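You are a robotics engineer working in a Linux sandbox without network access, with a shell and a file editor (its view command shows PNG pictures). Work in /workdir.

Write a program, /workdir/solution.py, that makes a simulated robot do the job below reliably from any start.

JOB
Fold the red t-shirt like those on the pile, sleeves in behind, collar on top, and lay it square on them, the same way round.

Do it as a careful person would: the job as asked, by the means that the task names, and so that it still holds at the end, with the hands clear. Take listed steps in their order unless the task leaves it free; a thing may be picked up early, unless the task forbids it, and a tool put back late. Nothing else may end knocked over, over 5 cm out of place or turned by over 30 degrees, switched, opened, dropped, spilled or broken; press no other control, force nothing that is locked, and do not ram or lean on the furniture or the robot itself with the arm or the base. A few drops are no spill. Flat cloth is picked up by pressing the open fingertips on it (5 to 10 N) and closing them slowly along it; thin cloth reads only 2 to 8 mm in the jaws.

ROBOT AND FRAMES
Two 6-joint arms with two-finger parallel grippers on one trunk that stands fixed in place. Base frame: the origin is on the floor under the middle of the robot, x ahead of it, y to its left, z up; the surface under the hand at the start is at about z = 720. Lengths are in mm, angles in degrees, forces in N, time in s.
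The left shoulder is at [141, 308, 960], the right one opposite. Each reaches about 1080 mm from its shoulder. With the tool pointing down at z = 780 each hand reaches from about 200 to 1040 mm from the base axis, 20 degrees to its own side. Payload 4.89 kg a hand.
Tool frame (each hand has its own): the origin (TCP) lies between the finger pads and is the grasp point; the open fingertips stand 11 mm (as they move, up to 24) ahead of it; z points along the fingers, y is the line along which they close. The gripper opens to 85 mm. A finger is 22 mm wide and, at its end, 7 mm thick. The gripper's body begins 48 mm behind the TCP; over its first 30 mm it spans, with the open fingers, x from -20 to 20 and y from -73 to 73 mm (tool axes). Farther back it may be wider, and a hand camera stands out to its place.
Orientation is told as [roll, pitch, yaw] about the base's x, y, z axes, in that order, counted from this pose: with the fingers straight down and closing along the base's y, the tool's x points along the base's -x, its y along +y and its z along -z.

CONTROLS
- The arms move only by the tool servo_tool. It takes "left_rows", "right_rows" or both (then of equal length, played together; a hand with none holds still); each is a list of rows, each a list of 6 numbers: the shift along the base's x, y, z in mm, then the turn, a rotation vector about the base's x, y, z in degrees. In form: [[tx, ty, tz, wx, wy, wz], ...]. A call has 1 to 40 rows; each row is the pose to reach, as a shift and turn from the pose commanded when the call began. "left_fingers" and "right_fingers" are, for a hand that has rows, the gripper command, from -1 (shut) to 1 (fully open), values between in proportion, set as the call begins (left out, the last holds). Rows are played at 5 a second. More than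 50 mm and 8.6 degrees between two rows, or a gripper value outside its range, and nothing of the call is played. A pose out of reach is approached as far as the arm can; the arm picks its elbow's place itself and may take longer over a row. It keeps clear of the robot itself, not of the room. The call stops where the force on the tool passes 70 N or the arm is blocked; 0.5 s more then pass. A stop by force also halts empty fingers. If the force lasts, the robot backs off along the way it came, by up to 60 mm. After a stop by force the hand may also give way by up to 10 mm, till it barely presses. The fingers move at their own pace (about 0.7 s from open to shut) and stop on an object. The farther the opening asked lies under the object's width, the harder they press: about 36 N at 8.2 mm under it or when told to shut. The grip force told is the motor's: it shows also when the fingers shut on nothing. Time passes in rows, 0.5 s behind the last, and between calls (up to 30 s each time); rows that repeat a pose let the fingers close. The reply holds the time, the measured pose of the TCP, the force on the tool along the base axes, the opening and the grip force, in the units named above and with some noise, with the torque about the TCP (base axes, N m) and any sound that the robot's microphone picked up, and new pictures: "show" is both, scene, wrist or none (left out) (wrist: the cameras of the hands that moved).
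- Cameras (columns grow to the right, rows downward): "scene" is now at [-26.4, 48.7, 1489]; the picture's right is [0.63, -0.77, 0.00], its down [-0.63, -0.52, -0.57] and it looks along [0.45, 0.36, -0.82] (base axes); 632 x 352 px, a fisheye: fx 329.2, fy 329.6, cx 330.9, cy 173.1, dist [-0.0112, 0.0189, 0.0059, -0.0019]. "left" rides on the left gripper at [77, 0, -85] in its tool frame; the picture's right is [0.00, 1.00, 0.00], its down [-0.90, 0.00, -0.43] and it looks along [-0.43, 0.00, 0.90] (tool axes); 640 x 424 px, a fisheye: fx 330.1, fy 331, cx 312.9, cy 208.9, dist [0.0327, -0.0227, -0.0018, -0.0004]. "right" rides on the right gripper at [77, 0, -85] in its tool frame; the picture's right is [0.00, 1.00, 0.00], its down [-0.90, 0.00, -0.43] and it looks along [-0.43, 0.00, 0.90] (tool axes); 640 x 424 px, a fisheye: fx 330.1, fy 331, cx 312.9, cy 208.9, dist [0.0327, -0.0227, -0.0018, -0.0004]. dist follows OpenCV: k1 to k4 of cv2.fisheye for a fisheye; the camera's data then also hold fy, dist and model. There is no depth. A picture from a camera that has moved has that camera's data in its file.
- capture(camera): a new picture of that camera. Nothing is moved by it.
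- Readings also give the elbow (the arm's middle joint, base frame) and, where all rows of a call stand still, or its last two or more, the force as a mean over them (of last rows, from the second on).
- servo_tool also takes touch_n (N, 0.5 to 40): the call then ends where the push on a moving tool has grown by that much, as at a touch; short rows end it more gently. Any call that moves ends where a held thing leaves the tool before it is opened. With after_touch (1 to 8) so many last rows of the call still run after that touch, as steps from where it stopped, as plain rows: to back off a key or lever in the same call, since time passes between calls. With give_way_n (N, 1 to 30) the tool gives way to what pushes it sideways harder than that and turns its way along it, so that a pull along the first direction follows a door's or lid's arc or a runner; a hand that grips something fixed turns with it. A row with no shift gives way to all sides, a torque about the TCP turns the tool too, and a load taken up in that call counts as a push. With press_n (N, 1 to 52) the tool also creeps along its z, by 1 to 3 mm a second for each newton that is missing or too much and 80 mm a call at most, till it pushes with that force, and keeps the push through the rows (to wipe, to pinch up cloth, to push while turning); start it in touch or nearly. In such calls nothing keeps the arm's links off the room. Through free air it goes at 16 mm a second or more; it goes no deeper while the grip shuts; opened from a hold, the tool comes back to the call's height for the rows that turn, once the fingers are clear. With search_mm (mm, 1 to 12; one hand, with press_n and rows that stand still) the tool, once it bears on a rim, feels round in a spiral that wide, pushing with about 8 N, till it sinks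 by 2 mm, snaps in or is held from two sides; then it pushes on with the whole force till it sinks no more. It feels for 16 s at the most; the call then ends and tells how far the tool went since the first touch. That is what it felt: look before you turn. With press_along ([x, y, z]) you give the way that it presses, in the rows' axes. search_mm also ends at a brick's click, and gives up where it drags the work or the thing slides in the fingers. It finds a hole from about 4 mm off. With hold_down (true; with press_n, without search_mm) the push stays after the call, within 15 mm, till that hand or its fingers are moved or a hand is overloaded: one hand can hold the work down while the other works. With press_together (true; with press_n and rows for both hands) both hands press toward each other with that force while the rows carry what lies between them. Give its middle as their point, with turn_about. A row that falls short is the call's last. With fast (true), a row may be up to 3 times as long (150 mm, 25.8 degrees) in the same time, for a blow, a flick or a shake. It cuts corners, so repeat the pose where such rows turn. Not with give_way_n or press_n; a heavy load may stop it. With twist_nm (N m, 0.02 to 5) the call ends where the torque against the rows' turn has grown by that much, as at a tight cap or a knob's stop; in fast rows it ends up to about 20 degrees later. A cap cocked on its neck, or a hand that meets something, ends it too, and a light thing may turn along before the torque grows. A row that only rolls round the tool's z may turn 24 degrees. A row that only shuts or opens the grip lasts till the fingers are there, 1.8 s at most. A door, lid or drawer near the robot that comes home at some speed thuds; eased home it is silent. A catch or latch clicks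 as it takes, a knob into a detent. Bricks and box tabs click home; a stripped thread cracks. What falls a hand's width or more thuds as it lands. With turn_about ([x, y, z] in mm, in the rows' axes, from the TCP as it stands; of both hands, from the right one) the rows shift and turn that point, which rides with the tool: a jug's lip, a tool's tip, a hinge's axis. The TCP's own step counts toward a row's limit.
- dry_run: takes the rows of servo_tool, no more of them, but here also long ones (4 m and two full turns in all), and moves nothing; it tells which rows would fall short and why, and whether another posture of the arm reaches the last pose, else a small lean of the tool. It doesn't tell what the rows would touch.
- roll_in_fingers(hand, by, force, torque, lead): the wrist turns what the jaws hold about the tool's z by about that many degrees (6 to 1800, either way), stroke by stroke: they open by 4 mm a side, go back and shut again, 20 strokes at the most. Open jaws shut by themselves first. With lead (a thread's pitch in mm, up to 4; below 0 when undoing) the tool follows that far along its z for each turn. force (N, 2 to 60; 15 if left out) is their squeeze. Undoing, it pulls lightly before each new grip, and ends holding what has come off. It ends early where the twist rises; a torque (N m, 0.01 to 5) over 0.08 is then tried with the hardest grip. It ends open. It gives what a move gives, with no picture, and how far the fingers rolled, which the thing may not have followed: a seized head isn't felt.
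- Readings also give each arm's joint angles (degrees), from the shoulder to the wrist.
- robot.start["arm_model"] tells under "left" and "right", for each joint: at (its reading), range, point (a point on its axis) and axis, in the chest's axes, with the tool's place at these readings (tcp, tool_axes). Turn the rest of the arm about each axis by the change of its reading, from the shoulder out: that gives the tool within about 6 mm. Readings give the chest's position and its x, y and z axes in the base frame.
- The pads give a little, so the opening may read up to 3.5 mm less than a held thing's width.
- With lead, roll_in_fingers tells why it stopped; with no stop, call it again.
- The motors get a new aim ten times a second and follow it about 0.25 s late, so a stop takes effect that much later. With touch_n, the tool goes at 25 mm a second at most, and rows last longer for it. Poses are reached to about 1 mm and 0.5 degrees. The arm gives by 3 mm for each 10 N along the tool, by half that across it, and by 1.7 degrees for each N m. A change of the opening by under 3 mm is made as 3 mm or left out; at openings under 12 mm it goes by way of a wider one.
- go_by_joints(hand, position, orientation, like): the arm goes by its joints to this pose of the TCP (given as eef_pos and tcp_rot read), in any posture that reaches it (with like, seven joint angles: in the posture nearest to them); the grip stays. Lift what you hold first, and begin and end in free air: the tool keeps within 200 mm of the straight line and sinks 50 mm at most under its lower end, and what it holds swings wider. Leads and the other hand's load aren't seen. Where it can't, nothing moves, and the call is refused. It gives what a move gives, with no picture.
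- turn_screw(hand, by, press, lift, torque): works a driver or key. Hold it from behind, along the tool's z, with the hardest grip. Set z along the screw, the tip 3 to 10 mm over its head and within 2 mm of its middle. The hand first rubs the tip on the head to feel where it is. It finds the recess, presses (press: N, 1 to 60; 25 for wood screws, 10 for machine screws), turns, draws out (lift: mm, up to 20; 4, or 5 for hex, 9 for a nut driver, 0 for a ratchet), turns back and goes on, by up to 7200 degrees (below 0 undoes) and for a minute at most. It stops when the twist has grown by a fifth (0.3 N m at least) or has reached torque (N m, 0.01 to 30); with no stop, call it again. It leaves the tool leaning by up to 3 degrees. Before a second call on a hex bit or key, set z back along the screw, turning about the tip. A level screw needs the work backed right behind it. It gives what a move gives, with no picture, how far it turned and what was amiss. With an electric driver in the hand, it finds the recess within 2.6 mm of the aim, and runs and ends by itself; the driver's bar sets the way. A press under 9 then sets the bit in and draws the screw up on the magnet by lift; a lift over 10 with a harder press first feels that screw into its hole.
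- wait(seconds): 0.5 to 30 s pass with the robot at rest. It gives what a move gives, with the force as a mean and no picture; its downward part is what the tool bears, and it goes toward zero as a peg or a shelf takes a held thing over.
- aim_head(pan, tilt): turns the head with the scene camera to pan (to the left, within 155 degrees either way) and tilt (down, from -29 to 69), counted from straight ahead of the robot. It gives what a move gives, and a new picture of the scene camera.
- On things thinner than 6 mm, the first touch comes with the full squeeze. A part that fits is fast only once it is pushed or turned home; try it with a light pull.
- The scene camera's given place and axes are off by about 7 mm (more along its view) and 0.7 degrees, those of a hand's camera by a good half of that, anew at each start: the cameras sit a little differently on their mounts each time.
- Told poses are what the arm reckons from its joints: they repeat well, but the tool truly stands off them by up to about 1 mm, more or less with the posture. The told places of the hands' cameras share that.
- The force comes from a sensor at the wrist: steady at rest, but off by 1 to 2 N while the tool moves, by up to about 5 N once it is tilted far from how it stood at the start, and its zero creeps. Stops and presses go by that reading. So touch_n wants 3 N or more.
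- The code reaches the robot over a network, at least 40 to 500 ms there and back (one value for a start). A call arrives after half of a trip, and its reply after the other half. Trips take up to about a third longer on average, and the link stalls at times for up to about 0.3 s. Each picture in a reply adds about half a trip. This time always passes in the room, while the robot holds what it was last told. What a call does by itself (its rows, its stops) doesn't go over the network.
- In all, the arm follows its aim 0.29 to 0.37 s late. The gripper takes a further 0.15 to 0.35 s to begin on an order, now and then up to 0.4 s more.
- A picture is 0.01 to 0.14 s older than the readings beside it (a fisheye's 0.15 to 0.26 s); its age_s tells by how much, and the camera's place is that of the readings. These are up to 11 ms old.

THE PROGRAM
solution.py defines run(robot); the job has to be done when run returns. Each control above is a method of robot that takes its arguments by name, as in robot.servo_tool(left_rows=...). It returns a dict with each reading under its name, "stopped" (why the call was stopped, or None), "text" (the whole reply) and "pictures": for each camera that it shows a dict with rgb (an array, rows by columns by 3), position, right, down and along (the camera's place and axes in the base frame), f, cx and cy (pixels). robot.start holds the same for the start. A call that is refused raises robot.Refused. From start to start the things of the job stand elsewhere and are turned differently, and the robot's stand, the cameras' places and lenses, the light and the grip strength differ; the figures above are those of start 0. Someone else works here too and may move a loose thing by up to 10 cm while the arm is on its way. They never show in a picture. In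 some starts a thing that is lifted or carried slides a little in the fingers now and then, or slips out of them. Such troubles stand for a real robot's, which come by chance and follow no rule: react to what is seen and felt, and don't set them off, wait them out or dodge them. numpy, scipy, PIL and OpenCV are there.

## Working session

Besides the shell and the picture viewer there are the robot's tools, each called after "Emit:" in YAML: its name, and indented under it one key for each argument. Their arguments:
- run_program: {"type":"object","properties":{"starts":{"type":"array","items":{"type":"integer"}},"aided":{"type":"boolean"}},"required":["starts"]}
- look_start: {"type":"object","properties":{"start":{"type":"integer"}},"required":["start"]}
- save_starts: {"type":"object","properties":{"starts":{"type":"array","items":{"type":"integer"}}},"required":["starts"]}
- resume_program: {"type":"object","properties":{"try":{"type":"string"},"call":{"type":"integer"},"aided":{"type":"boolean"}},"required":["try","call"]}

Start 0 reads:
t: 0.0
left_eef_pos: [478.4, 555.6, 977.6]
left_tcp_rot: [0.1, 0.0, 0.0]
left_force: [0.0, 0.0, 0.0]
left_moment: [0.0, 0.0, 0.0]
left_gripper_width: 85.2
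left_finger_force: 0.1
left_joint angles: [-35.7, -5.1, 0.0, 119.8, 114.7, 90.0, -35.7]
left_elbow: [34.0, 391.9, 1383.0]
right_eef_pos: [557.4, 59.2, 1052.2]
right_tcp_rot: [0.0, 0.0, -0.1]
right_force: [0.0, 0.0, 0.0]
right_moment: [0.0, 0.0, 0.0]
right_gripper_width: 85.2
right_finger_force: 0.1
right_joint angles: [32.8, 26.3, 0.0, 70.5, 96.9, 90.0, 32.8]
right_elbow: [214.1, -311.9, 1340.9]
chest position: [-0.1, -0.0, 960.0]
chest axes: [[1.0, -0.0004, 0.0], [0.0004, 1.0, 0.0], [0.0, 0.0, 1.0]]
head pan, tilt: [39.2, 54.9]
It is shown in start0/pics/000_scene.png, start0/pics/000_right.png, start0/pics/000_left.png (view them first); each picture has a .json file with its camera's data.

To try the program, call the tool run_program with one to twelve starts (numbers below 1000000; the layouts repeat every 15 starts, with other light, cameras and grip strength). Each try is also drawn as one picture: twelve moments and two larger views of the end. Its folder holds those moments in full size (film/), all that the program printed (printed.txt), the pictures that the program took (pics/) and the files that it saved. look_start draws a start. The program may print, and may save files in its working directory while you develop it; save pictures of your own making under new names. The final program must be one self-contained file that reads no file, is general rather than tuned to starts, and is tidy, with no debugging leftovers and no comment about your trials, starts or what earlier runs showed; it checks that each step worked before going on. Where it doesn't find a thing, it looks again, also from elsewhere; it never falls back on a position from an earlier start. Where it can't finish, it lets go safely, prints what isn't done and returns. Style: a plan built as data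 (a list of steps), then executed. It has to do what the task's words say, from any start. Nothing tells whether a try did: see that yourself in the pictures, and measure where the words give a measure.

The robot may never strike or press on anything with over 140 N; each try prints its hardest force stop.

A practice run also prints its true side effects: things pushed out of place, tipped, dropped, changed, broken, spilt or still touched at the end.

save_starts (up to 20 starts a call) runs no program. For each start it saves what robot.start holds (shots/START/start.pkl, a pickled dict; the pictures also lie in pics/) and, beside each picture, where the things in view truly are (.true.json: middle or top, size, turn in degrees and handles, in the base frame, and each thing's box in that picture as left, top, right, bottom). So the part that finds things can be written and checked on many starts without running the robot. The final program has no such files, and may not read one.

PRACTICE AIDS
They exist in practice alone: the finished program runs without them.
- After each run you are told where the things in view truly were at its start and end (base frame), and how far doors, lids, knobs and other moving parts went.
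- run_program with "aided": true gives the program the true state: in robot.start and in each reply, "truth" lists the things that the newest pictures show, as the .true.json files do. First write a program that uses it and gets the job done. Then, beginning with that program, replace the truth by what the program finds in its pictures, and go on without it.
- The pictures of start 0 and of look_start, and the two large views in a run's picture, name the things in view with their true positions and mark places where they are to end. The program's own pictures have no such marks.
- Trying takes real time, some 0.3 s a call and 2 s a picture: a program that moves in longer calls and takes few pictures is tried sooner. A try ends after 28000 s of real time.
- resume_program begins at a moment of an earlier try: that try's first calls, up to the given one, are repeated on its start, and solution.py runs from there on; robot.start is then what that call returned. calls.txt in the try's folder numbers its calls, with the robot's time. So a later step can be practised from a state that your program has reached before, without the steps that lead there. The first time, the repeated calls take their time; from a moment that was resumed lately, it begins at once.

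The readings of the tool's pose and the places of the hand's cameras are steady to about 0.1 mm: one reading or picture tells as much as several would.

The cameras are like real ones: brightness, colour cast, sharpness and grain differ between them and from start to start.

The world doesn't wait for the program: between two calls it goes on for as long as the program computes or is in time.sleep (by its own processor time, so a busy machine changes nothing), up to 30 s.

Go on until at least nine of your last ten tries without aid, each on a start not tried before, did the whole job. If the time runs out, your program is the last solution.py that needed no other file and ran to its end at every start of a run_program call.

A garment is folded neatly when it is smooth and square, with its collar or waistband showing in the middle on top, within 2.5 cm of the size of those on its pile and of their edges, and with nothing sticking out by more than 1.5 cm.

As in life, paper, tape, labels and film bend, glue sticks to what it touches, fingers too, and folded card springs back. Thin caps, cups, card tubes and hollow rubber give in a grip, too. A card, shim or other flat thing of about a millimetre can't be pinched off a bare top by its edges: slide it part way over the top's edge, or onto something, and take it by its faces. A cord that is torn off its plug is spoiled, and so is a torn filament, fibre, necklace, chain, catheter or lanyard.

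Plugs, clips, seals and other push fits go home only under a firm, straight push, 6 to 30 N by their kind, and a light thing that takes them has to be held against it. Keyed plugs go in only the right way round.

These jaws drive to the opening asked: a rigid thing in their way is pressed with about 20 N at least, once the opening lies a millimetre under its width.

```bash
cd /workdir; ls -laR . | head -50; cat start0/pics/*.json; nproc; free -g; python3 -c "import sys,numpy,scipy,cv2,PIL;print(sys.version,numpy.__version__,scipy.__version__,cv2.__version__)"; pip list 2>/dev/null
```

```text
.:
total 16
drwxr-xr-x  4 agent agent 4096 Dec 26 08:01 .
drwxr-xr-x 22 root  root  4096 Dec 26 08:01 ..
drwxr-xr-x  2 agent agent 4096 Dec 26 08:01 pics
drwxr-xr-x  3 agent agent 4096 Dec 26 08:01 start0

./pics:
total 8
drwxr-xr-x 2 agent agent 4096 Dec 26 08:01 .
drwxr-xr-x 4 agent agent 4096 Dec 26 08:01 ..

./start0:
total 12
drwxr-xr-x 3 agent agent 4096 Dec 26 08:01 .
drwxr-xr-x 4 agent agent 4096 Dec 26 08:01 ..
drwxr-xr-x 2 agent agent 4096 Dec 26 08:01 pics

./start0/pics:
total 960
drwxr-xr-x 2 agent agent   4096 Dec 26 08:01 .
drwxr-xr-x 3 agent agent   4096 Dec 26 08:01 ..
-rw-r--r-- 1 agent agent    269 Jan  1  1970 000_left.json
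-rw-r--r-- 1 agent agent 368791 Jan  1  1970 000_left.png
-rw-r--r-- 1 agent agent    270 Jan  1  1970 000_right.json
-rw-r--r-- 1 agent agent 314709 Jan  1  1970 000_right.png
-rw-r--r-- 1 agent agent    272 Jan  1  1970 000_scene.json
-rw-r--r-- 1 agent agent 271515 Jan  1  1970 000_scene.png
{"position": [401.1, 555.1, 1062.3], "right": [0.0007, 1.0, 0.0018], "down": [0.902, -0.0014, 0.4318], "along": [0.4318, 0.0014, -0.902], "f": 330.1, "cx": 312.9, "cy": 208.9, "fy": 331.0, "dist": [0.0327, -0.0227, -0.0018, -0.0004], "model": "fisheye", "age_s": 0.203}{"position": [480.8, 59.5, 1136.5], "right": [0.0017, 1.0, 0.0014], "down": [0.9022, -0.0021, 0.4313], "along": [0.4313, 0.0005, -0.9022], "f": 330.1, "cx": 312.9, "cy": 208.9, "fy": 331.0, "dist": [0.0327, -0.0227, -0.0018, -0.0004], "model": "fisheye", "age_s": 0.219}{"position": [-26.4, 48.7, 1489.0], "right": [0.6322, -0.7748, 0.0], "down": [-0.6341, -0.5174, -0.5746], "along": [0.4452, 0.3633, -0.8184], "f": 329.2, "cx": 330.9, "cy": 173.1, "fy": 329.6, "dist": [-0.0112, 0.0189, 0.0059, -0.0019], "model": "fisheye", "age_s": 0.203}2
               total        used        free      shared  buff/cache   available
Mem:               3           0           3           0           0           3
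Swap:              0           0           0
3.13.15 (main, Aug  5 2026, 12:25:43) [GCC 15.3.0] 2.3.5 1.16.1 4.12.0
```

View /workdir/start0/pics/000_scene.png

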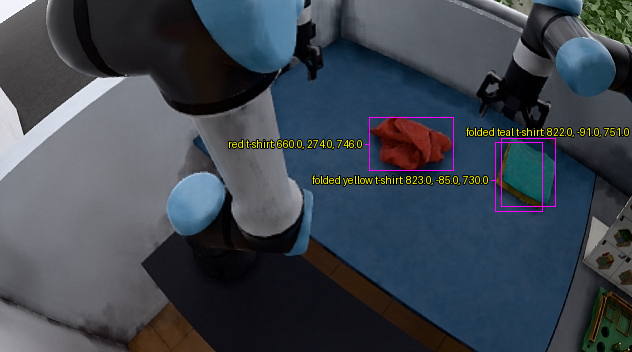

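View /workdir/start0/pics/000_right.png

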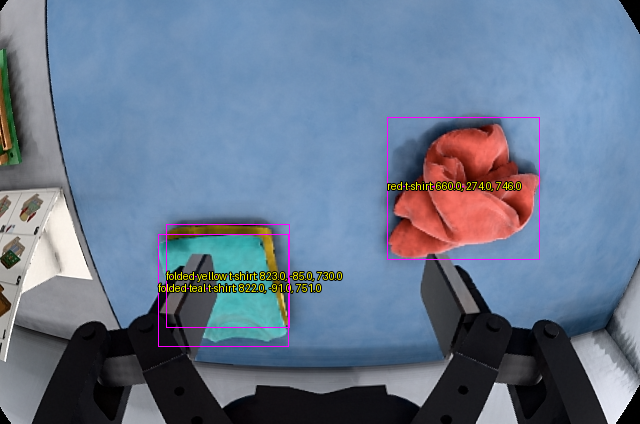

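View /workdir/start0/pics/000_left.png

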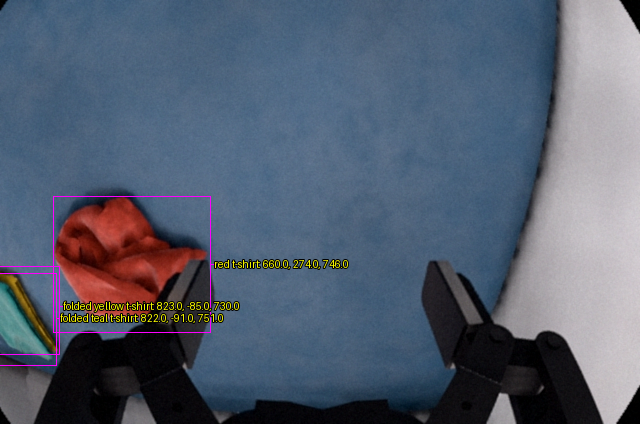

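Emit:
save_starts:
  starts: [0,1,2,3,4,5,6,7,8,9,10,11,12,13,14]

```text
shots/0: start.pkl, pics/000_scene.true.json, pics/000_right.true.json, pics/000_left.true.json
shots/1: start.pkl, pics/000_scene.true.json, pics/000_right.true.json, pics/000_left.true.json
shots/2: start.pkl, pics/000_scene.true.json, pics/000_right.true.json, pics/000_left.true.json
shots/3: start.pkl, pics/000_scene.true.json, pics/000_right.true.json, pics/000_left.true.json
shots/4: start.pkl, pics/000_scene.true.json, pics/000_right.true.json, pics/000_left.true.json
shots/5: start.pkl, pics/000_scene.true.json, pics/000_right.true.json, pics/000_left.true.json
shots/6: start.pkl, pics/000_scene.true.json, pics/000_right.true.json, pics/000_left.true.json
shots/7: start.pkl, pics/000_scene.true.json, pics/000_right.true.json, pics/000_left.true.json
shots/8: start.pkl, pics/000_scene.true.json, pics/000_right.true.json, pics/000_left.true.json
shots/9: start.pkl, pics/000_scene.true.json, pics/000_right.true.json, pics/000_left.true.json
shots/10: start.pkl, pics/000_scene.true.json, pics/000_right.true.json, pics/000_left.true.json
shots/11: start.pkl, pics/000_scene.true.json, pics/000_right.true.json, pics/000_left.true.json
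shots/12: start.pkl, pics/000_scene.true.json, pics/000_right.true.json, pics/000_left.true.json
shots/13: start.pkl, pics/000_scene.true.json, pics/000_right.true.json, pics/000_left.true.json
shots/14: start.pkl, pics/000_scene.true.json, pics/000_right.true.json, pics/000_left.true.json
```

Emit:
look_start:
  start: 1

```text
t: 0.0
left_eef_pos: [559.0, 278.2, 1022.4]
left_tcp_rot: [0.0, 0.1, -0.1]
left_force: [0.0, 0.0, 0.0]
left_moment: [0.0, 0.0, 0.0]
left_gripper_width: 85.1
left_finger_force: 0.0
left_joint angles: [0.9, 3.8, 0.0, 104.0, 107.7, 90.0, 0.8]
left_elbow: [87.9, 412.9, 1384.1]
right_eef_pos: [634.6, -245.1, 1002.4]
right_tcp_rot: [0.0, 0.0, -0.1]
right_force: [0.0, 0.0, 0.0]
right_moment: [0.0, 0.0, 0.0]
right_gripper_width: 85.1
right_finger_force: 0.0
right_joint angles: [4.1, 15.6, 0.0, 93.0, 108.5, 90.0, 4.1]
right_elbow: [173.0, -405.0, 1369.1]
chest position: [0.1, -0.1, 960.0]
chest axes: [[1.0, -0.0004, 0.0], [0.0004, 1.0, 0.0], [0.0, 0.0, 1.0]]
head pan, tilt: [29.8, 42.3]
pictures: runs/002_start1/pics/000_scene.png, runs/002_start1/pics/000_right.png, runs/002_start1/pics/000_left.png
```

```bash
cd /workdir; ls -R shots/0; for i in 0 1 2; do cat shots/$i/pics/000_scene.true.json; echo; done; python3 -c "
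import pickle
d=pickle.load(open('shots/0/start.pkl','rb'))
for k,v in d.items():
    if k!='pictures': print(k,repr(v))
for k,v in d['pictures'].items(): print(k,{a:(b if a!='rgb' else b.shape) for a,b in v.items()})
"; which gcc g++ cc clang tcc; python3 -c "import pkgutil;print(sorted(m.name for m in pkgutil.iter_modules() if not m.name.startswith('_')))"; lscpu | head -30; df -h /workdir
```

```text
shots/0:
pics
start.pkl

shots/0/pics:
000_left.json
000_left.png
000_left.true.json
000_right.json
000_right.png
000_right.true.json
000_scene.json
000_scene.png
000_scene.true.json
{"time_s": 0.0, "things": [{"name": "red t-shirt", "centre": [660.0, 274.0, 746.0], "corners": [[592.0, 200.0, 751.0], [753.0, 177.0, 727.0], [701.0, 381.0, 728.0], [551.0, 317.0, 725.0]], "top_z": 793.0, "own_corners": [[677.0, 266.0, 721.0], [648.0, 326.0, 721.0], [628.0, 364.0, 725.0], [721.0, 196.0, 721.0]], "lies_open": 0.24, "neck": [668.0, 389.0, 721.0], "box": [369, 117, 453, 170]}, {"name": "folded teal t-shirt", "centre": [822.0, -91.0, 751.0], "size": [189.0, 229.0, 21.0], "yaw": -85.0, "tilt": 0, "foot_top_z": [741.0, 762.0], "box": [501, 138, 555, 206]}, {"name": "folded yellow t-shirt", "centre": [823.0, -85.0, 730.0], "size": [189.0, 229.0, 21.0], "yaw": -87.0, "tilt": 0, "foot_top_z": [718.0, 742.0], "box": [495, 142, 542, 211]}]}
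{"time_s": 0.0, "things": [{"name": "red t-shirt", "centre": [614.0, 126.0, 746.0], "corners": [[578.0, 32.0, 751.0], [736.0, 69.0, 727.0], [613.0, 240.0, 728.0], [497.0, 125.0, 725.0]], "top_z": 793.0, "own_corners": [[633.0, 125.0, 721.0], [583.0, 169.0, 721.0], [551.0, 197.0, 725.0], [699.0, 76.0, 721.0]], "lies_open": 0.24, "neck": [578.0, 235.0, 721.0], "box": [368, 211, 451, 268]}, {"name": "folded teal t-shirt", "centre": [580.0, -341.0, 751.0], "size": [189.0, 229.0, 21.0], "yaw": -96.0, "tilt": 0, "foot_top_z": [741.0, 762.0], "box": [518, 253, 589, 350]}, {"name": "folded yellow t-shirt", "centre": [579.0, -342.0, 730.0], "size": [189.0, 229.0, 21.0], "yaw": -98.0, "tilt": 0, "foot_top_z": [718.0, 742.0], "box": [511, 258, 581, 354]}]}
{"time_s": 0.0, "things": [{"name": "red t-shirt", "centre": [587.0, -317.0, 746.0], "corners": [[501.0, -370.0, 751.0], [648.0, -437.0, 727.0], [656.0, -226.0, 728.0], [494.0, -246.0, 725.0]], "top_z": 793.0, "own_corners": [[601.0, -330.0, 721.0], [589.0, -264.0, 721.0], [581.0, -223.0, 725.0], [624.0, -409.0, 721.0]], "lies_open": 0.24, "neck": [626.0, -209.0, 721.0], "box": [280, 153, 357, 213]}, {"name": "folded teal t-shirt", "centre": [384.0, -684.0, 751.0], "size": [189.0, 229.0, 21.0], "yaw": -145.0, "tilt": 0, "foot_top_z": [741.0, 762.0], "box": [424, 177, 433, 195]}, {"name": "folded yellow t-shirt", "centre": [382.0, -683.0, 730.0], "size": [189.0, 229.0, 21.0], "yaw": -147.0, "tilt": 0, "foot_top_z": [718.0, 742.0], "box": [420, 176, 428, 199]}]}
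stopped None
text 't: 0.0\nleft_eef_pos: [478.4, 555.6, 977.6]\nleft_tcp_rot: [0.1, 0.0, 0.0]\nleft_force: [0.0, 0.0, 0.0]\nleft_moment: [0.0, 0.0, 0.0]\nleft_gripper_width: 85.2\nleft_finger_force: 0.1\nleft_joint angles: [-35.7, -5.1, 0.0, 119.8, 114.7, 90.0, -35.7]\nleft_elbow: [34.0, 391.9, 1383.0]\nright_eef_pos: [557.4, 59.2, 1052.2]\nright_tcp_rot: [0.0, 0.0, -0.1]\nright_force: [0.0, 0.0, 0.0]\nright_moment: [0.0, 0.0, 0.0]\nright_gripper_width: 85.2\nright_finger_force: 0.1\nright_joint angles: [32.8, 26.3, 0.0, 70.5, 96.9, 90.0, 32.8]\nright_elbow: [214.1, -311.9, 1340.9]\nchest position: [-0.1, -0.0, 960.0]\nchest axes: [[1.0, -0.0004, 0.0], [0.0004, 1.0, 0.0], [0.0, 0.0, 1.0]]\nhead pan, tilt: [39.2, 54.9]'
t 0.0
left_eef_pos [478.4, 555.6, 977.6]
left_tcp_rot [0.1, 0.0, 0.0]
left_force [0.0, 0.0, 0.0]
left_moment [0.0, 0.0, 0.0]
left_gripper_width 85.2
left_finger_force 0.1
left_joint angles [-35.7, -5.1, 0.0, 119.8, 114.7, 90.0, -35.7]
left_elbow [34.0, 391.9, 1383.0]
right_eef_pos [557.4, 59.2, 1052.2]
right_tcp_rot [0.0, 0.0, -0.1]
right_force [0.0, 0.0, 0.0]
right_moment [0.0, 0.0, 0.0]
right_gripper_width 85.2
right_finger_force 0.1
right_joint angles [32.8, 26.3, 0.0, 70.5, 96.9, 90.0, 32.8]
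right_elbow [214.1, -311.9, 1340.9]
chest position [-0.1, -0.0, 960.0]
chest axes [[1.0, -0.0004, 0.0], [0.0004, 1.0, 0.0], [0.0, 0.0, 1.0]]
head pan, tilt [39.2, 54.9]
arm_model {'left': {'at': [-35.72, -5.08, 0.0, 119.76, 114.74, 90.03, -35.73], 'range': [[-170.0, 170.0], [-95.0, 112.0], [0.0, 0.0], [2.0, 164.0], [-66.0, 273.0], [-170.0, 170.0], [-175.0, 175.0]], 'point': [[60.0, 420.0, 0.0], [140.6, 308.0, 0.0], [140.6, 308.0, 0.0], [33.5, 392.3, 423.3], [322.7, 600.3, 259.7], [396.9, 497.2, 259.7], [478.1, 555.7, 159.8]], 'axis': [[0.0, 0.0, -1.0], [-0.5838, 0.8119, 0.0], [0.0, 0.0, 0.0], [-0.5838, 0.8119, 0.0], [0.5838, -0.8119, 0.0], [0.8119, 0.5838, 0.001], [-0.0005, -0.001, 1.0]], 'slides': [False, False, False, False, False, False, False], 'tcp': [478.2, 555.8, 17.7], 'tool_axes': [[-1.0, 0.0002, -0.0005], [0.0002, 1.0, 0.001], [0.0005, 0.001, -1.0]]}, 'right': {'at': [32.76, 26.31, 0.0, 70.54, 96.86, 89.98, 32.85], 'range': [[-170.0, 170.0], [-95.0, 112.0], [0.0, 0.0], [2.0, 164.0], [-66.0, 273.0], [-170.0, 170.0], [-175.0, 175.0]], 'point': [[60.0, -420.0, 0.0], [-14.7, -304.0, 0.0], [-14.7, -304.0, 0.0], [214.6, -312.2, 381.0], [541.9, -101.5, 334.2], [473.2, 5.3, 334.2], [557.3, 59.4, 234.3]], 'axis': [[0.0, 0.0, 1.0], [-0.5412, 0.8409, 0.0], [0.0, 0.0, 0.0], [-0.5412, 0.8409, 0.0], [0.5412, -0.8409, 0.0], [-0.8409, -0.5412, -0.0002], [0.0, 0.0004, -1.0]], 'slides': [False, False, False, False, False, False, False], 'tcp': [557.3, 59.5, 92.2], 'tool_axes': [[-1.0, 0.0015, 0.0], [0.0015, 1.0, 0.0004], [0.0, 0.0004, -1.0]]}}
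scene {'position': array([ -26.4,   48.7, 1489. ]), 'right': array([ 0.6322, -0.7748,  0.    ]), 'down': array([-0.6341, -0.5174, -0.5746]), 'along': array([ 0.4452,  0.3633, -0.8184]), 'f': 329.2, 'cx': 330.9, 'cy': 173.1, 'fy': 329.6, 'dist': array([-0.0112,  0.0189,  0.0059, -0.0019]), 'model': 'fisheye', 'age_s': 0.203, 'rgb': (352, 632, 3)}
right {'position': array([ 480.8,   59.5, 1136.5]), 'right': array([0.0017, 1.    , 0.0014]), 'down': array([ 0.9022, -0.0021,  0.4313]), 'along': array([ 4.313e-01,  5.000e-04, -9.022e-01]), 'f': 330.1, 'cx': 312.9, 'cy': 208.9, 'fy': 331.0, 'dist': array([ 0.0327, -0.0227, -0.0018, -0.0004]), 'model': 'fisheye', 'age_s': 0.219, 'rgb': (424, 640, 3)}
left {'position': array([ 401.1,  555.1, 1062.3]), 'right': array([7.0e-04, 1.0e+00, 1.8e-03]), 'down': array([ 0.902 , -0.0014,  0.4318]), 'along': array([ 0.4318,  0.0014, -0.902 ]), 'f': 330.1, 'cx': 312.9, 'cy': 208.9, 'fy': 331.0, 'dist': array([ 0.0327, -0.0227, -0.0018, -0.0004]), 'model': 'fisheye', 'age_s': 0.203, 'rgb': (424, 640, 3)}
['OpenGL', 'PIL', 'abc', 'absl', 'antigravity', 'argparse', 'array', 'ast', 'asyncio', 'base64', 'bdb', 'binascii', 'bisect', 'bz2', 'cProfile', 'calendar', 'cmath', 'cmd', 'code', 'codecs', 'codeop', 'collections', 'colorsys', 'compileall', 'concurrent', 'configparser', 'contextlib', 'contextvars', 'copy', 'copyreg', 'csv', 'ctypes', 'curses', 'cv2', 'dataclasses', 'datetime', 'dbm', 'decimal', 'difflib', 'dis', 'doctest', 'email', 'encodings', 'ensurepip', 'enum', 'etils', 'fcntl', 'filecmp', 'fileinput', 'fnmatch', 'fractions', 'fsspec', 'ftplib', 'functools', 'genericpath', 'getopt', 'getpass', 'gettext', 'glfw', 'glob', 'graphlib', 'grp', 'gzip', 'hashlib', 'heapq', 'hmac', 'html', 'http', 'idlelib', 'imaplib', 'importlib', 'importlib_resources',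 'inspect', 'io', 'ipaddress', 'json', 'keyword', 'linecache', 'locale', 'logging', 'lzma', 'mailbox', 'math', 'mimetypes', 'mmap', 'modulefinder', 'mujoco', 'multiprocessing', 'netrc', 'ntpath', 'nturl2path', 'numbers', 'numpy', 'opcode', 'operator', 'optparse', 'os', 'pathlib', 'pdb', 'pickle', 'pickletools', 'pkgutil', 'platform', 'plistlib', 'poplib', 'posixpath', 'pprint', 'profile', 'pstats', 'pty', 'py_compile', 'pyclbr', 'pydoc', 'pydoc_data', 'pyexpat', 'queue', 'quopri', 'random', 're', 'readline', 'reprlib', 'resource', 'rlcompleter', 'robot_link', 'runpy', 'sched', 'scipy', 'secrets', 'select', 'selectors', 'shelve', 'shlex', 'shutil', 'signal', 'site', 'smtplib', 'socket', 'socketserver', 'sqlite3', 'sre_compile', 'sre_constants', 'sre_parse', 'ssl', 'stat', 'statistics', 'string', 'stringprep', 'struct', 'subprocess', 'symtable', 'sysconfig', 'syslog', 'tabnanny', 'tarfile', 'tempfile', 'termios', 'test', 'textwrap', 'this', 'threading', 'timeit', 'tkinter', 'token', 'tokenize', 'tomllib', 'trace', 'traceback', 'tracemalloc', 'tty', 'turtle', 'turtledemo', 'types', 'typing', 'typing_extensions', 'unicodedata', 'unittest', 'urllib', 'uuid', 'venv', 'warnings', 'wave', 'weakref', 'webbrowser', 'wsgiref', 'xml', 'xmlrpc', 'xxlimited', 'xxlimited_35', 'xxsubtype', 'zipapp', 'zipfile', 'zipimport', 'zipp', 'zlib', 'zoneinfo']
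Filesystem      Size  Used Avail Use% Mounted on
/dev/vda        252G  1.4G   80G   2% /which: no gcc in (/usr/local/sbin:/usr/local/bin:/usr/sbin:/usr/bin:/sbin:/bin)
which: no g++ in (/usr/local/sbin:/usr/local/bin:/usr/sbin:/usr/bin:/sbin:/bin)
which: no cc in (/usr/local/sbin:/usr/local/bin:/usr/sbin:/usr/bin:/sbin:/bin)
which: no clang in (/usr/local/sbin:/usr/local/bin:/usr/sbin:/usr/bin:/sbin:/bin)
which: no tcc in (/usr/local/sbin:/usr/local/bin:/usr/sbin:/usr/bin:/sbin:/bin)
bash: lscpu: command not found
```

```bash
cd /workdir; mkdir -p dev view; cat > dev/mont.py <<'E'
import pickle,cv2,numpy as np
for name,rng in (('a',range(0,5)),('b',range(5,10)),('c',range(10,15))):
    rows=[]
    for i in rng:
        d=pickle.load(open(f'shots/{i}/start.pkl','rb'))
        r=[]
        for c in ('scene','left','right'):
            im=d['pictures'][c]['rgb']
            p=np.zeros((424,640,3),np.uint8); h,w=im.shape[:2]
            if h>424 or w>640: im=cv2.resize(im,(640,int(h*640/w)))[:424]; h,w=im.shape[:2]
            p[:h,:w]=im
            cv2.putText(p,f'{i} {c}',(5,20),0,0.7,(255,255,0),2)
            r.append(p)
        rows.append(np.hstack(r))
    cv2.imwrite(f'view/m_{name}.png',cv2.resize(np.vstack(rows)[:,:,::-1],None,fx=.75,fy=.75,interpolation=cv2.INTER_AREA))
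E
python3 dev/mont.py
```

```text
(no output)
```

View /workdir/view/m_a.png

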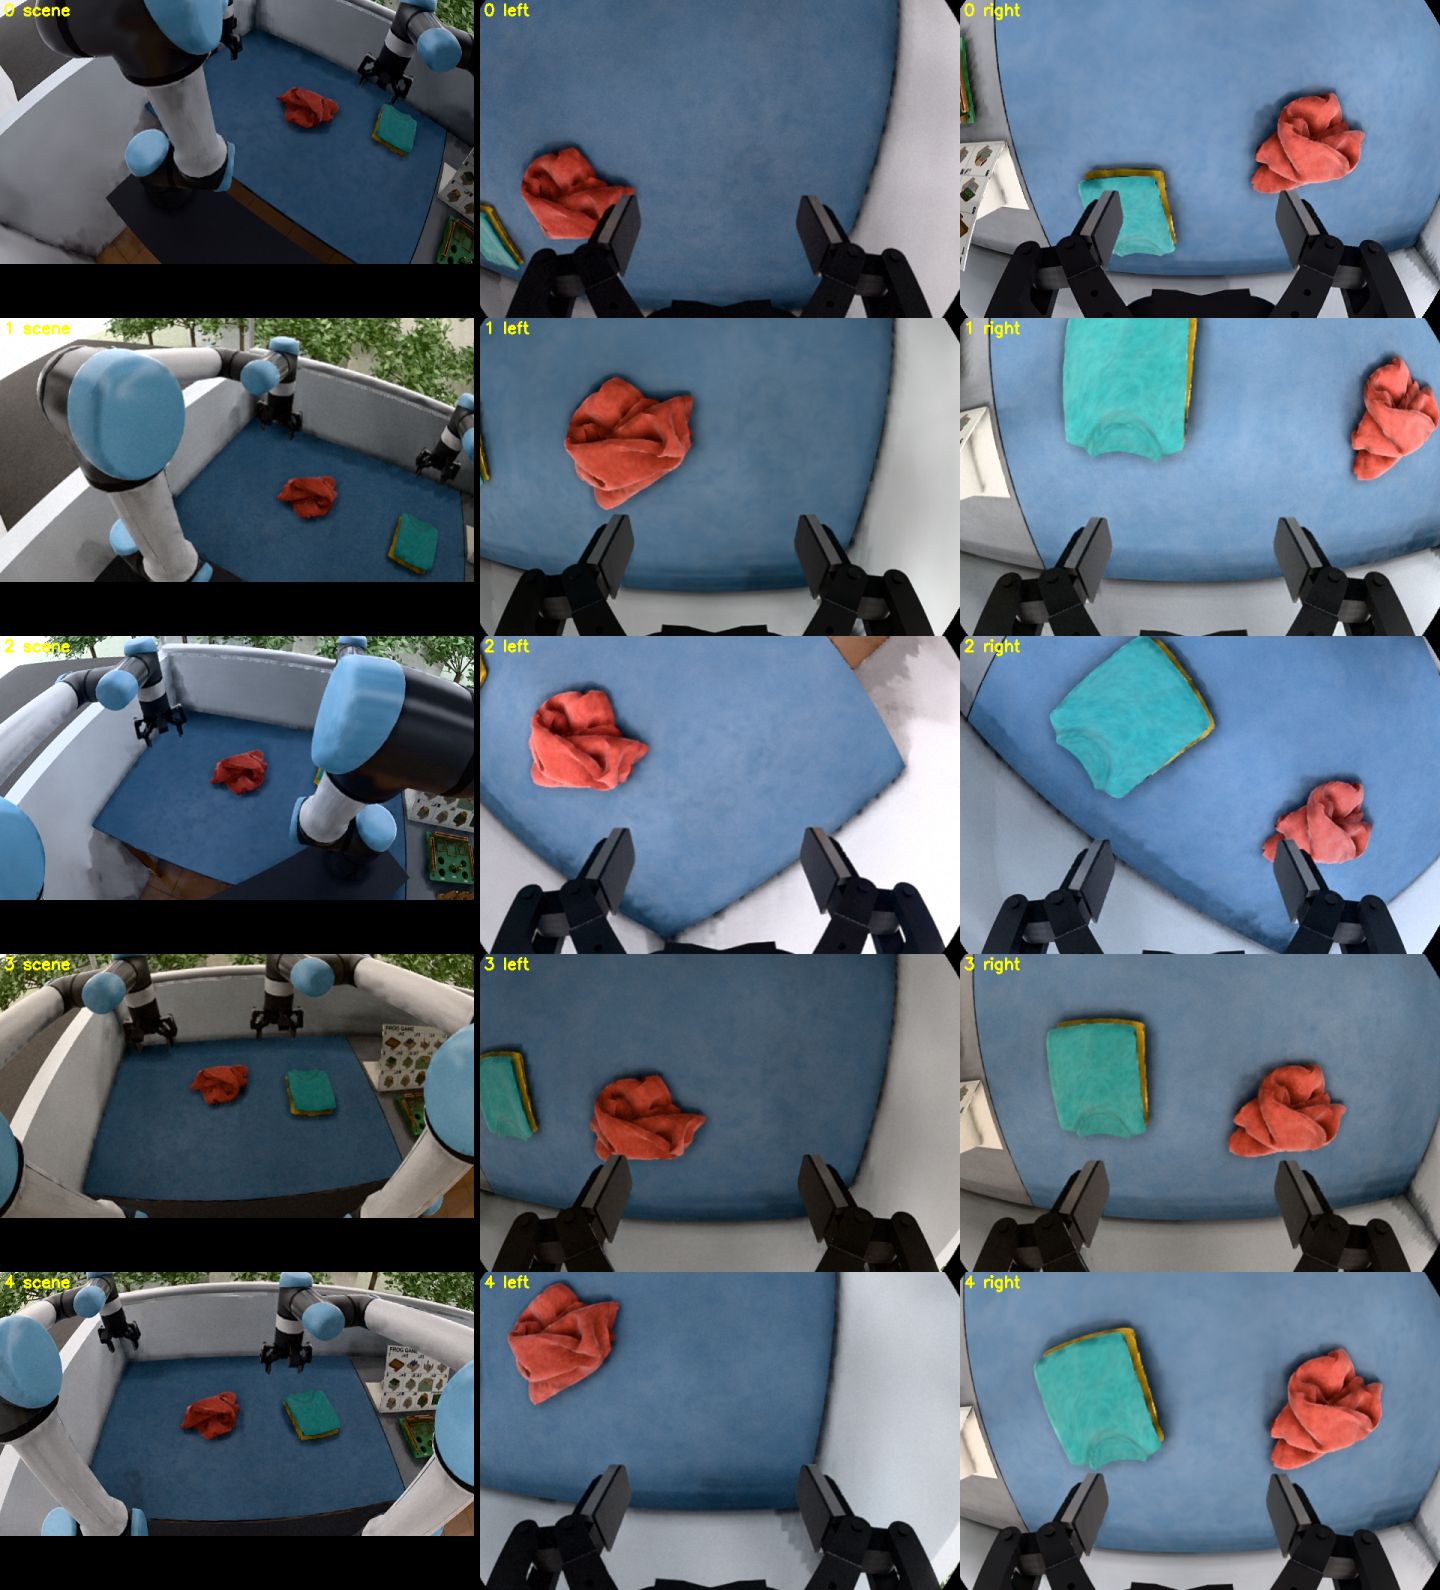

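View /workdir/view/m_b.png

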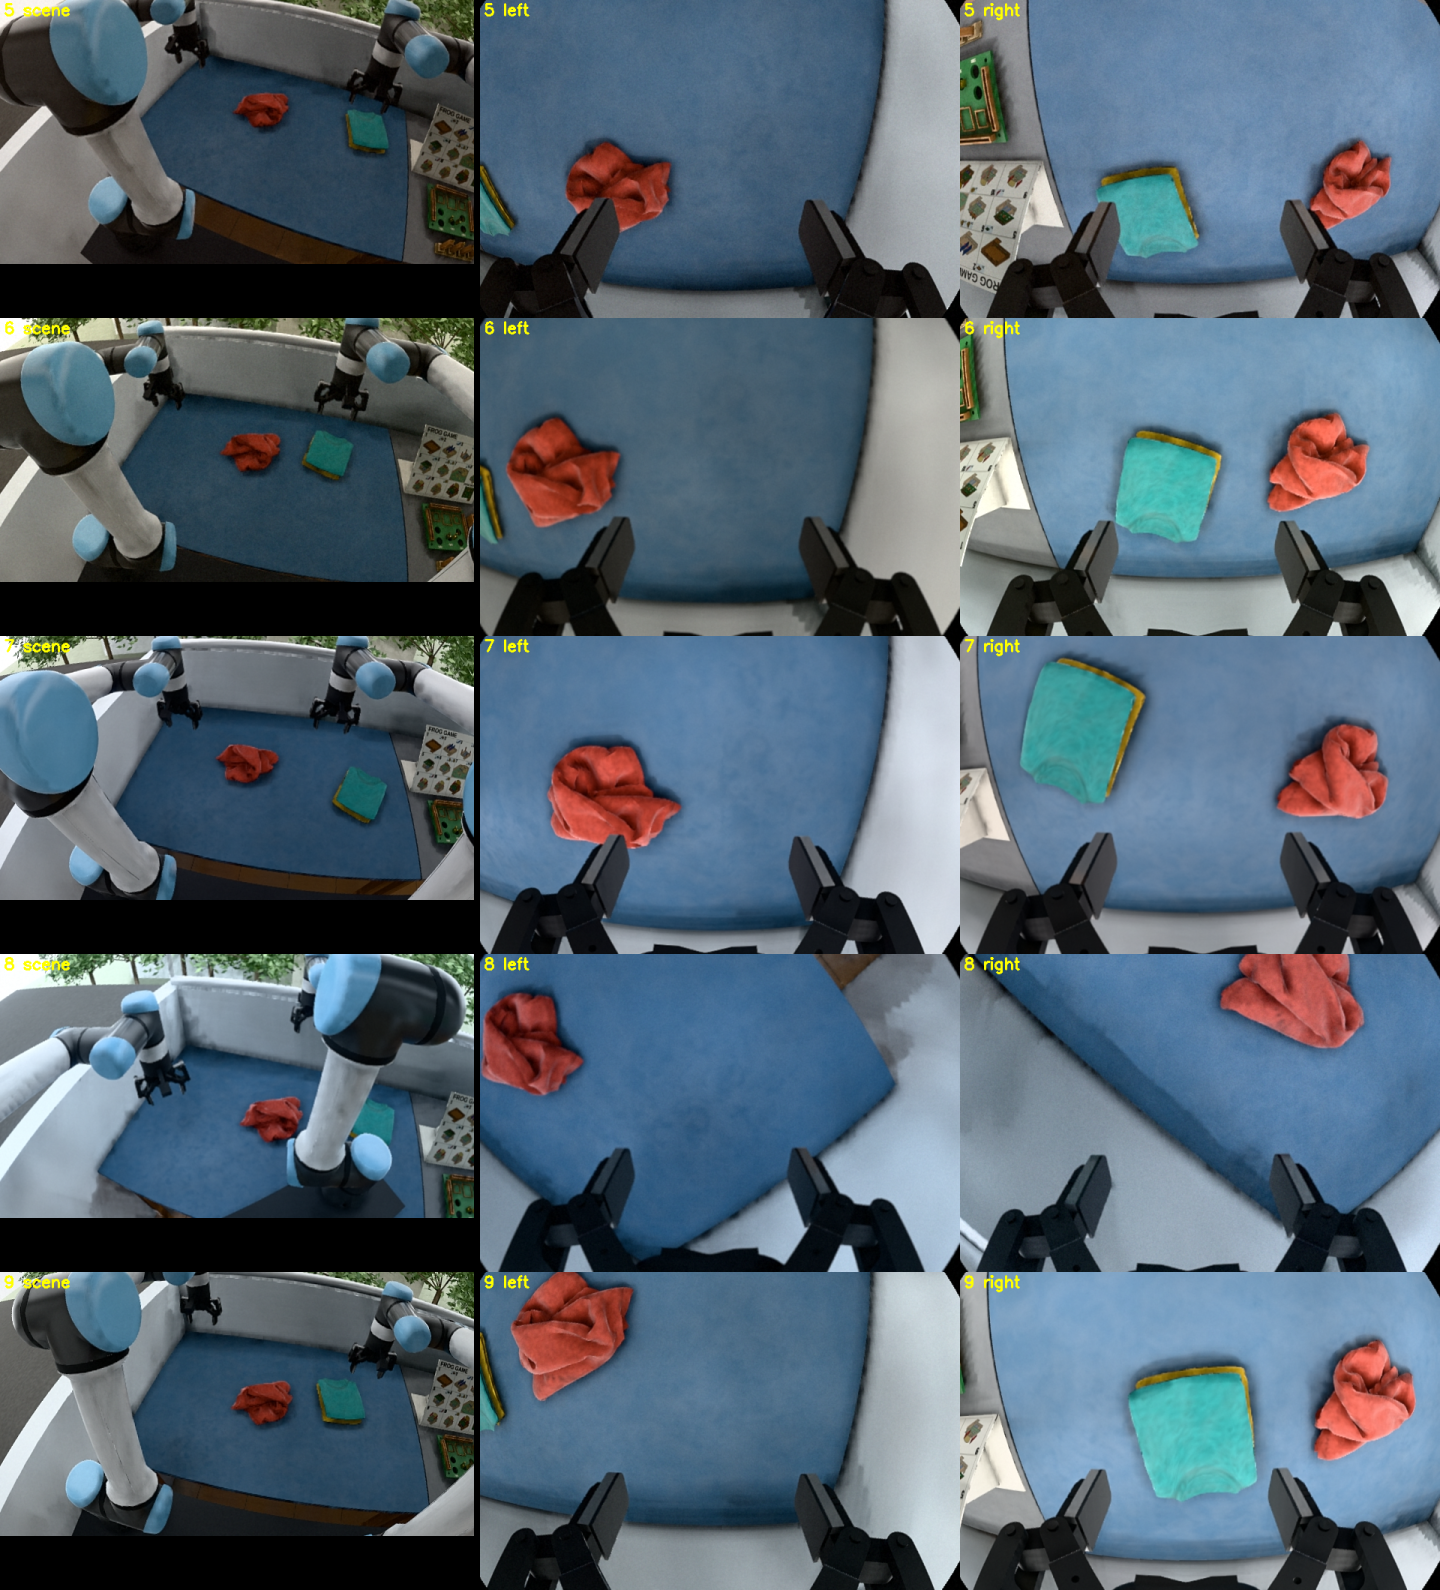

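View /workdir/view/m_c.png

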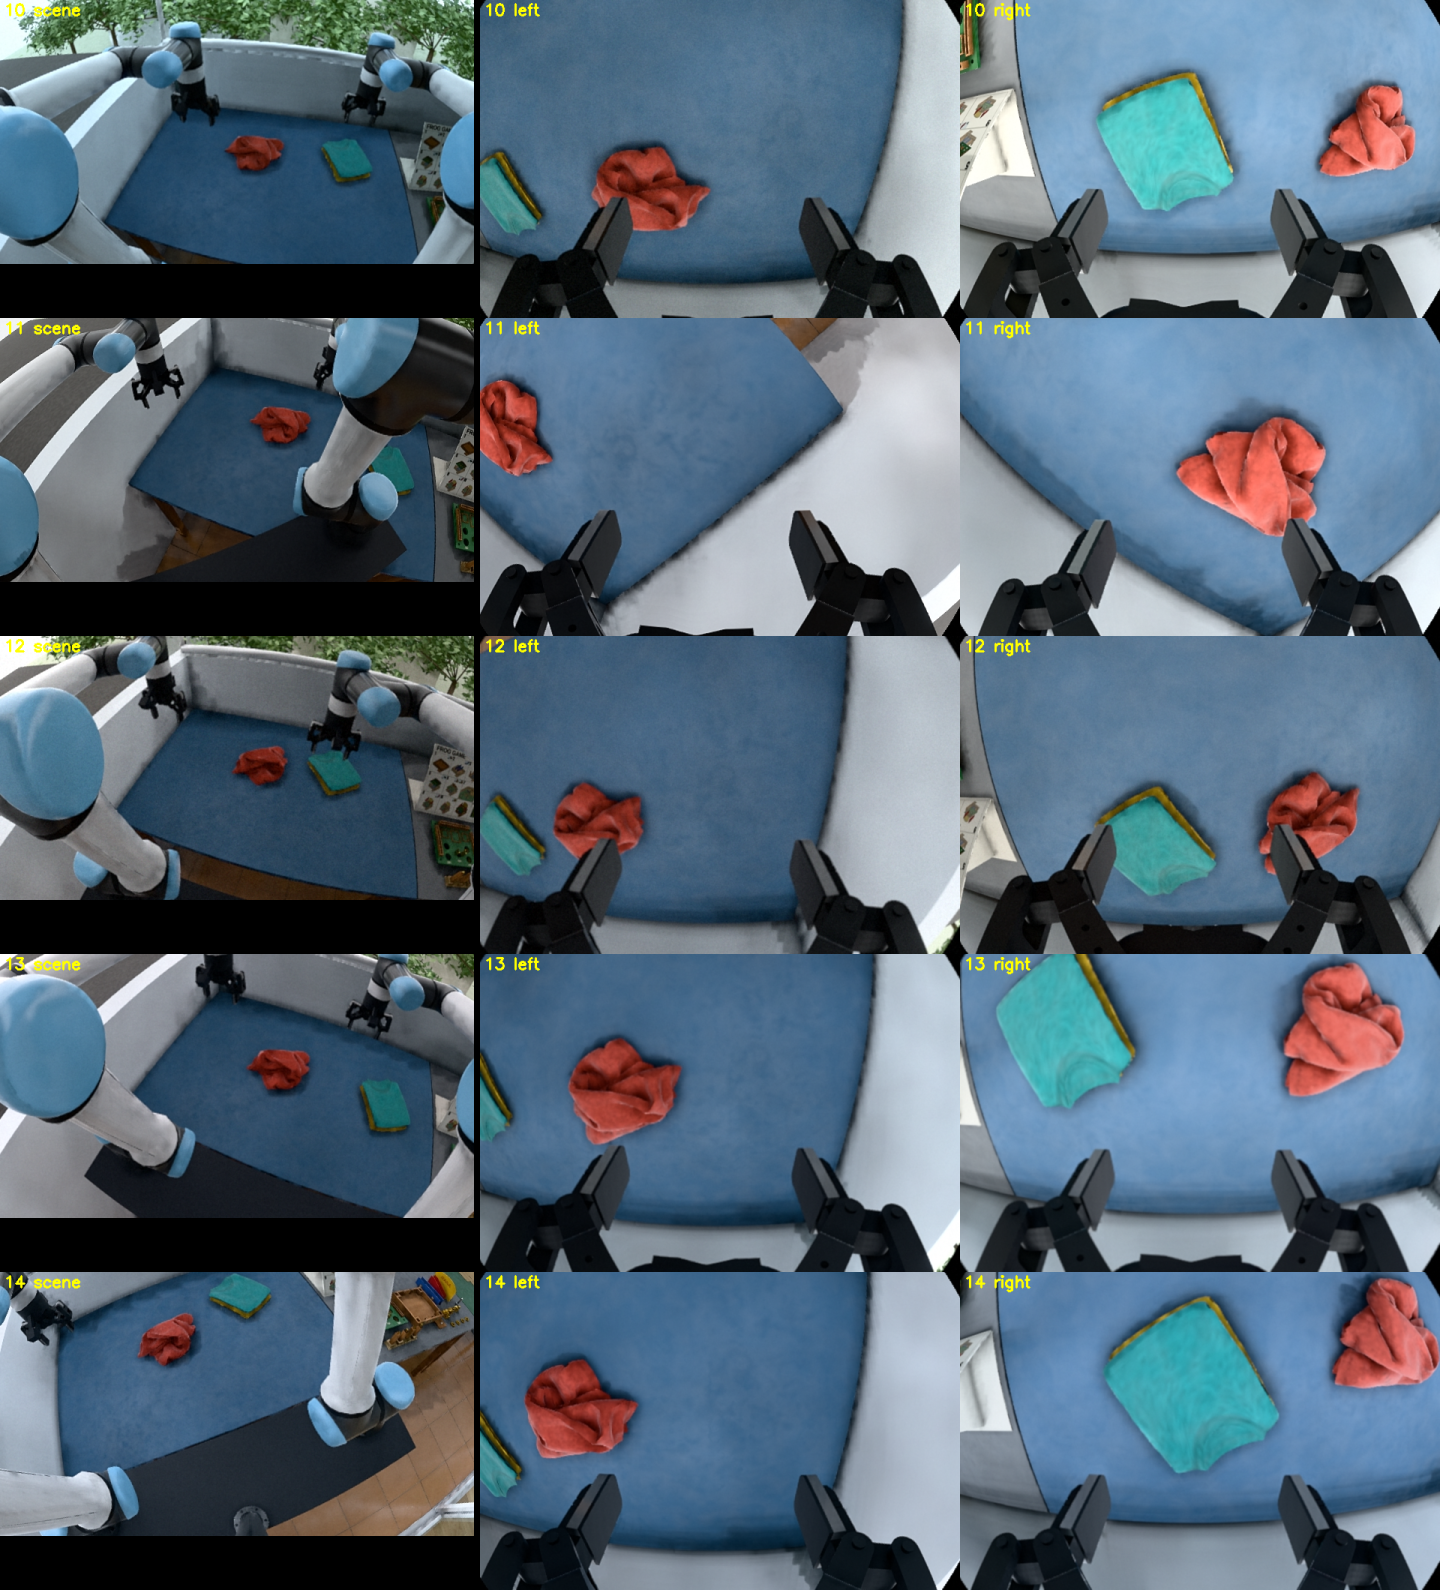

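```bash
cd /workdir; python3 -c "
import json,pickle,numpy as np
for i in range(15):
    th={}
    for c in ('scene','left','right'):
        for t in json.load(open(f'shots/{i}/pics/000_{c}.true.json'))['things']: th[t['name']]=t
    d=pickle.load(open(f'shots/{i}/start.pkl','rb'))
    print(i,d['left_eef_pos'],d['right_eef_pos'],d['head pan, tilt'],d['chest position'],d['pictures']['scene']['position'])
    for n,t in th.items(): print('   ',n,t['centre'],t.get('size'),t.get('yaw'),t.get('lies_open'),t.get('top_z'),t.get('foot_top_z'))
"
```

```text
0 [478.4, 555.6, 977.6] [557.4, 59.2, 1052.2] [39.2, 54.9] [-0.1, -0.0, 960.0] [ -26.4   48.7 1489. ]
    red t-shirt [660.0, 274.0, 746.0] None None 0.24 793.0 None
    folded teal t-shirt [822.0, -91.0, 751.0] [189.0, 229.0, 21.0] -85.0 None None [741.0, 762.0]
    folded yellow t-shirt [823.0, -85.0, 730.0] [189.0, 229.0, 21.0] -87.0 None None [718.0, 742.0]
1 [559.0, 278.2, 1022.4] [634.6, -245.1, 1002.4] [29.8, 42.3] [0.1, -0.1, 960.0] [  -8.4   44.6 1507.4]
    red t-shirt [614.0, 126.0, 746.0] None None 0.24 793.0 None
    folded teal t-shirt [580.0, -341.0, 751.0] [189.0, 229.0, 21.0] -96.0 None None [741.0, 762.0]
    folded yellow t-shirt [579.0, -342.0, 730.0] [189.0, 229.0, 21.0] -98.0 None None [718.0, 742.0]
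2 [557.6, -58.4, 1046.3] [408.5, -576.2, 1021.9] [-27.4, 48.3] [0.0, 0.0, 960.2] [ -11.4  -38.6 1498.3]
    red t-shirt [587.0, -317.0, 746.0] None None 0.24 793.0 None
    folded teal t-shirt [384.0, -684.0, 751.0] [189.0, 229.0, 21.0] -145.0 None None [741.0, 762.0]
    folded yellow t-shirt [382.0, -683.0, 730.0] [189.0, 229.0, 21.0] -147.0 None None [718.0, 742.0]
3 [514.2, 224.2, 1085.1] [546.9, -121.9, 1067.9] [-3.5, 49.2] [0.1, -0.1, 959.9] [  -3.1   -5.1 1497.1]
    red t-shirt [680.0, 63.0, 746.0] None None 0.24 793.0 None
    folded teal t-shirt [609.0, -300.0, 751.0] [189.0, 229.0, 21.0] -92.0 None None [741.0, 762.0]
    folded yellow t-shirt [607.0, -299.0, 730.0] [189.0, 229.0, 21.0] -94.0 None None [718.0, 742.0]
4 [657.8, 388.0, 1047.7] [542.7, -140.2, 1019.2] [-2.4, 48.6] [0.1, -0.0, 960.0] [  -2.4   -3.4 1497.9]
    red t-shirt [610.0, 98.0, 746.0] None None 0.24 793.0 None
    folded teal t-shirt [598.0, -295.0, 751.0] [189.0, 229.0, 21.0] -78.0 None None [741.0, 762.0]
    folded yellow t-shirt [597.0, -286.0, 730.0] [189.0, 229.0, 21.0] -80.0 None None [718.0, 742.0]
5 [554.3, 482.2, 1053.2] [553.8, -84.8, 1074.6] [22.9, 47.9] [0.2, -0.2, 960.0] [  -8.3   32.9 1498.9]
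    red t-shirt [763.0, 280.0, 746.0] None None 0.24 793.0 None
    folded teal t-shirt [826.0, -187.0, 751.0] [189.0, 229.0, 21.0] -77.0 None None [741.0, 762.0]
    folded yellow t-shirt [825.0, -178.0, 730.0] [189.0, 229.0, 21.0] -79.0 None None [718.0, 742.0]
6 [558.0, 442.5, 999.7] [550.4, -105.2, 1081.9] [13.9, 48.1] [0.1, -0.2, 959.9] [  -4.2   20.2 1498.6]
    red t-shirt [659.0, 150.0, 746.0] None None 0.24 793.0 None
    folded teal t-shirt [719.0, -170.0, 751.0] [189.0, 229.0, 21.0] -105.0 None None [741.0, 762.0]
    folded yellow t-shirt [717.0, -168.0, 730.0] [189.0, 229.0, 21.0] -107.0 None None [718.0, 742.0]
7 [553.7, 351.8, 1001.7] [585.7, -117.6, 1034.6] [10.8, 48.8] [-0.1, -0.0, 959.9] [  -4.1   15.7 1497.6]
    red t-shirt [665.0, 156.0, 746.0] None None 0.24 793.0 None
    folded teal t-shirt [587.0, -323.0, 751.0] [189.0, 229.0, 21.0] -115.0 None None [741.0, 762.0]
    folded yellow t-shirt [585.0, -314.0, 730.0] [189.0, 229.0, 21.0] -118.0 None None [718.0, 742.0]
8 [471.7, -48.1, 1013.0] [545.9, -583.7, 1031.7] [-28.6, 45.6] [0.0, -0.0, 959.9] [ -10.1  -41.4 1502.4]
    red t-shirt [440.0, -408.0, 746.0] None None 0.24 793.0 None
9 [689.1, 329.4, 1028.7] [578.9, -238.4, 1002.4] [12.2, 50.2] [-0.0, 0.1, 959.9] [  -5.8   17.4 1495.5]
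    red t-shirt [622.0, 74.0, 746.0] None None 0.24 793.0 None
    folded teal t-shirt [692.0, -231.0, 751.0] [189.0, 229.0, 21.0] -80.0 None None [741.0, 762.0]
    folded yellow t-shirt [692.0, -222.0, 730.0] [189.0, 229.0, 21.0] -83.0 None None [718.0, 742.0]
10 [526.3, 281.7, 1053.2] [663.9, -230.3, 1035.8] [11.8, 41.4] [0.0, 0.0, 960.1] [   2.3   18.4 1508.9]
    red t-shirt [735.0, 131.0, 746.0] None None 0.24 793.0 None
    folded teal t-shirt [767.0, -275.0, 751.0] [189.0, 229.0, 21.0] -69.0 None None [741.0, 762.0]
    folded yellow t-shirt [764.0, -271.0, 730.0] [189.0, 229.0, 21.0] -71.0 None None [718.0, 742.0]
11 [560.2, -24.0, 1043.3] [469.0, -570.5, 995.9] [-24.4, 52.0] [0.1, -0.2, 960.0] [ -13.   -33.1 1493.1]
    red t-shirt [566.0, -467.0, 746.0] None None 0.24 793.0 None
    folded teal t-shirt [173.0, -756.0, 751.0] [189.0, 229.0, 21.0] -111.0 None None [741.0, 762.0]
    folded yellow t-shirt [172.0, -753.0, 730.0] [189.0, 229.0, 21.0] -113.0 None None [718.0, 742.0]
12 [521.7, 445.3, 1080.8] [558.2, -50.5, 1034.9] [17.2, 46.0] [0.1, 0.1, 959.9] [  -3.6   25.5 1501.8]
    red t-shirt [749.0, 181.0, 746.0] None None 0.24 793.0 None
    folded teal t-shirt [799.0, -127.0, 751.0] [189.0, 229.0, 21.0] -55.0 None None [741.0, 762.0]
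    folded yellow t-shirt [794.0, -129.0, 730.0] [189.0, 229.0, 21.0] -58.0 None None [718.0, 742.0]
13 [495.8, 338.1, 1079.3] [648.8, -92.2, 996.4] [23.4, 55.2] [0.1, -0.0, 960.1] [ -15.8   30.5 1488.7]
    red t-shirt [600.0, 145.0, 746.0] None None 0.24 793.0 None
    folded teal t-shirt [605.0, -297.0, 751.0] [189.0, 229.0, 21.0] -66.0 None None [741.0, 762.0]
    folded yellow t-shirt [602.0, -296.0, 730.0] [189.0, 229.0, 21.0] -68.0 None None [718.0, 742.0]
14 [520.5, 326.2, 1046.3] [684.1, -277.2, 990.8] [-22.7, 68.8] [0.1, 0.2, 960.0] [ -31.7  -22.7 1472.6]
    red t-shirt [609.0, 49.0, 746.0] None None 0.24 793.0 None
    folded teal t-shirt [718.0, -277.0, 751.0] [189.0, 229.0, 21.0] -57.0 None None [741.0, 762.0]
    folded yellow t-shirt [713.0, -279.0, 730.0] [189.0, 229.0, 21.0] -60.0 None None [718.0, 742.0]
```

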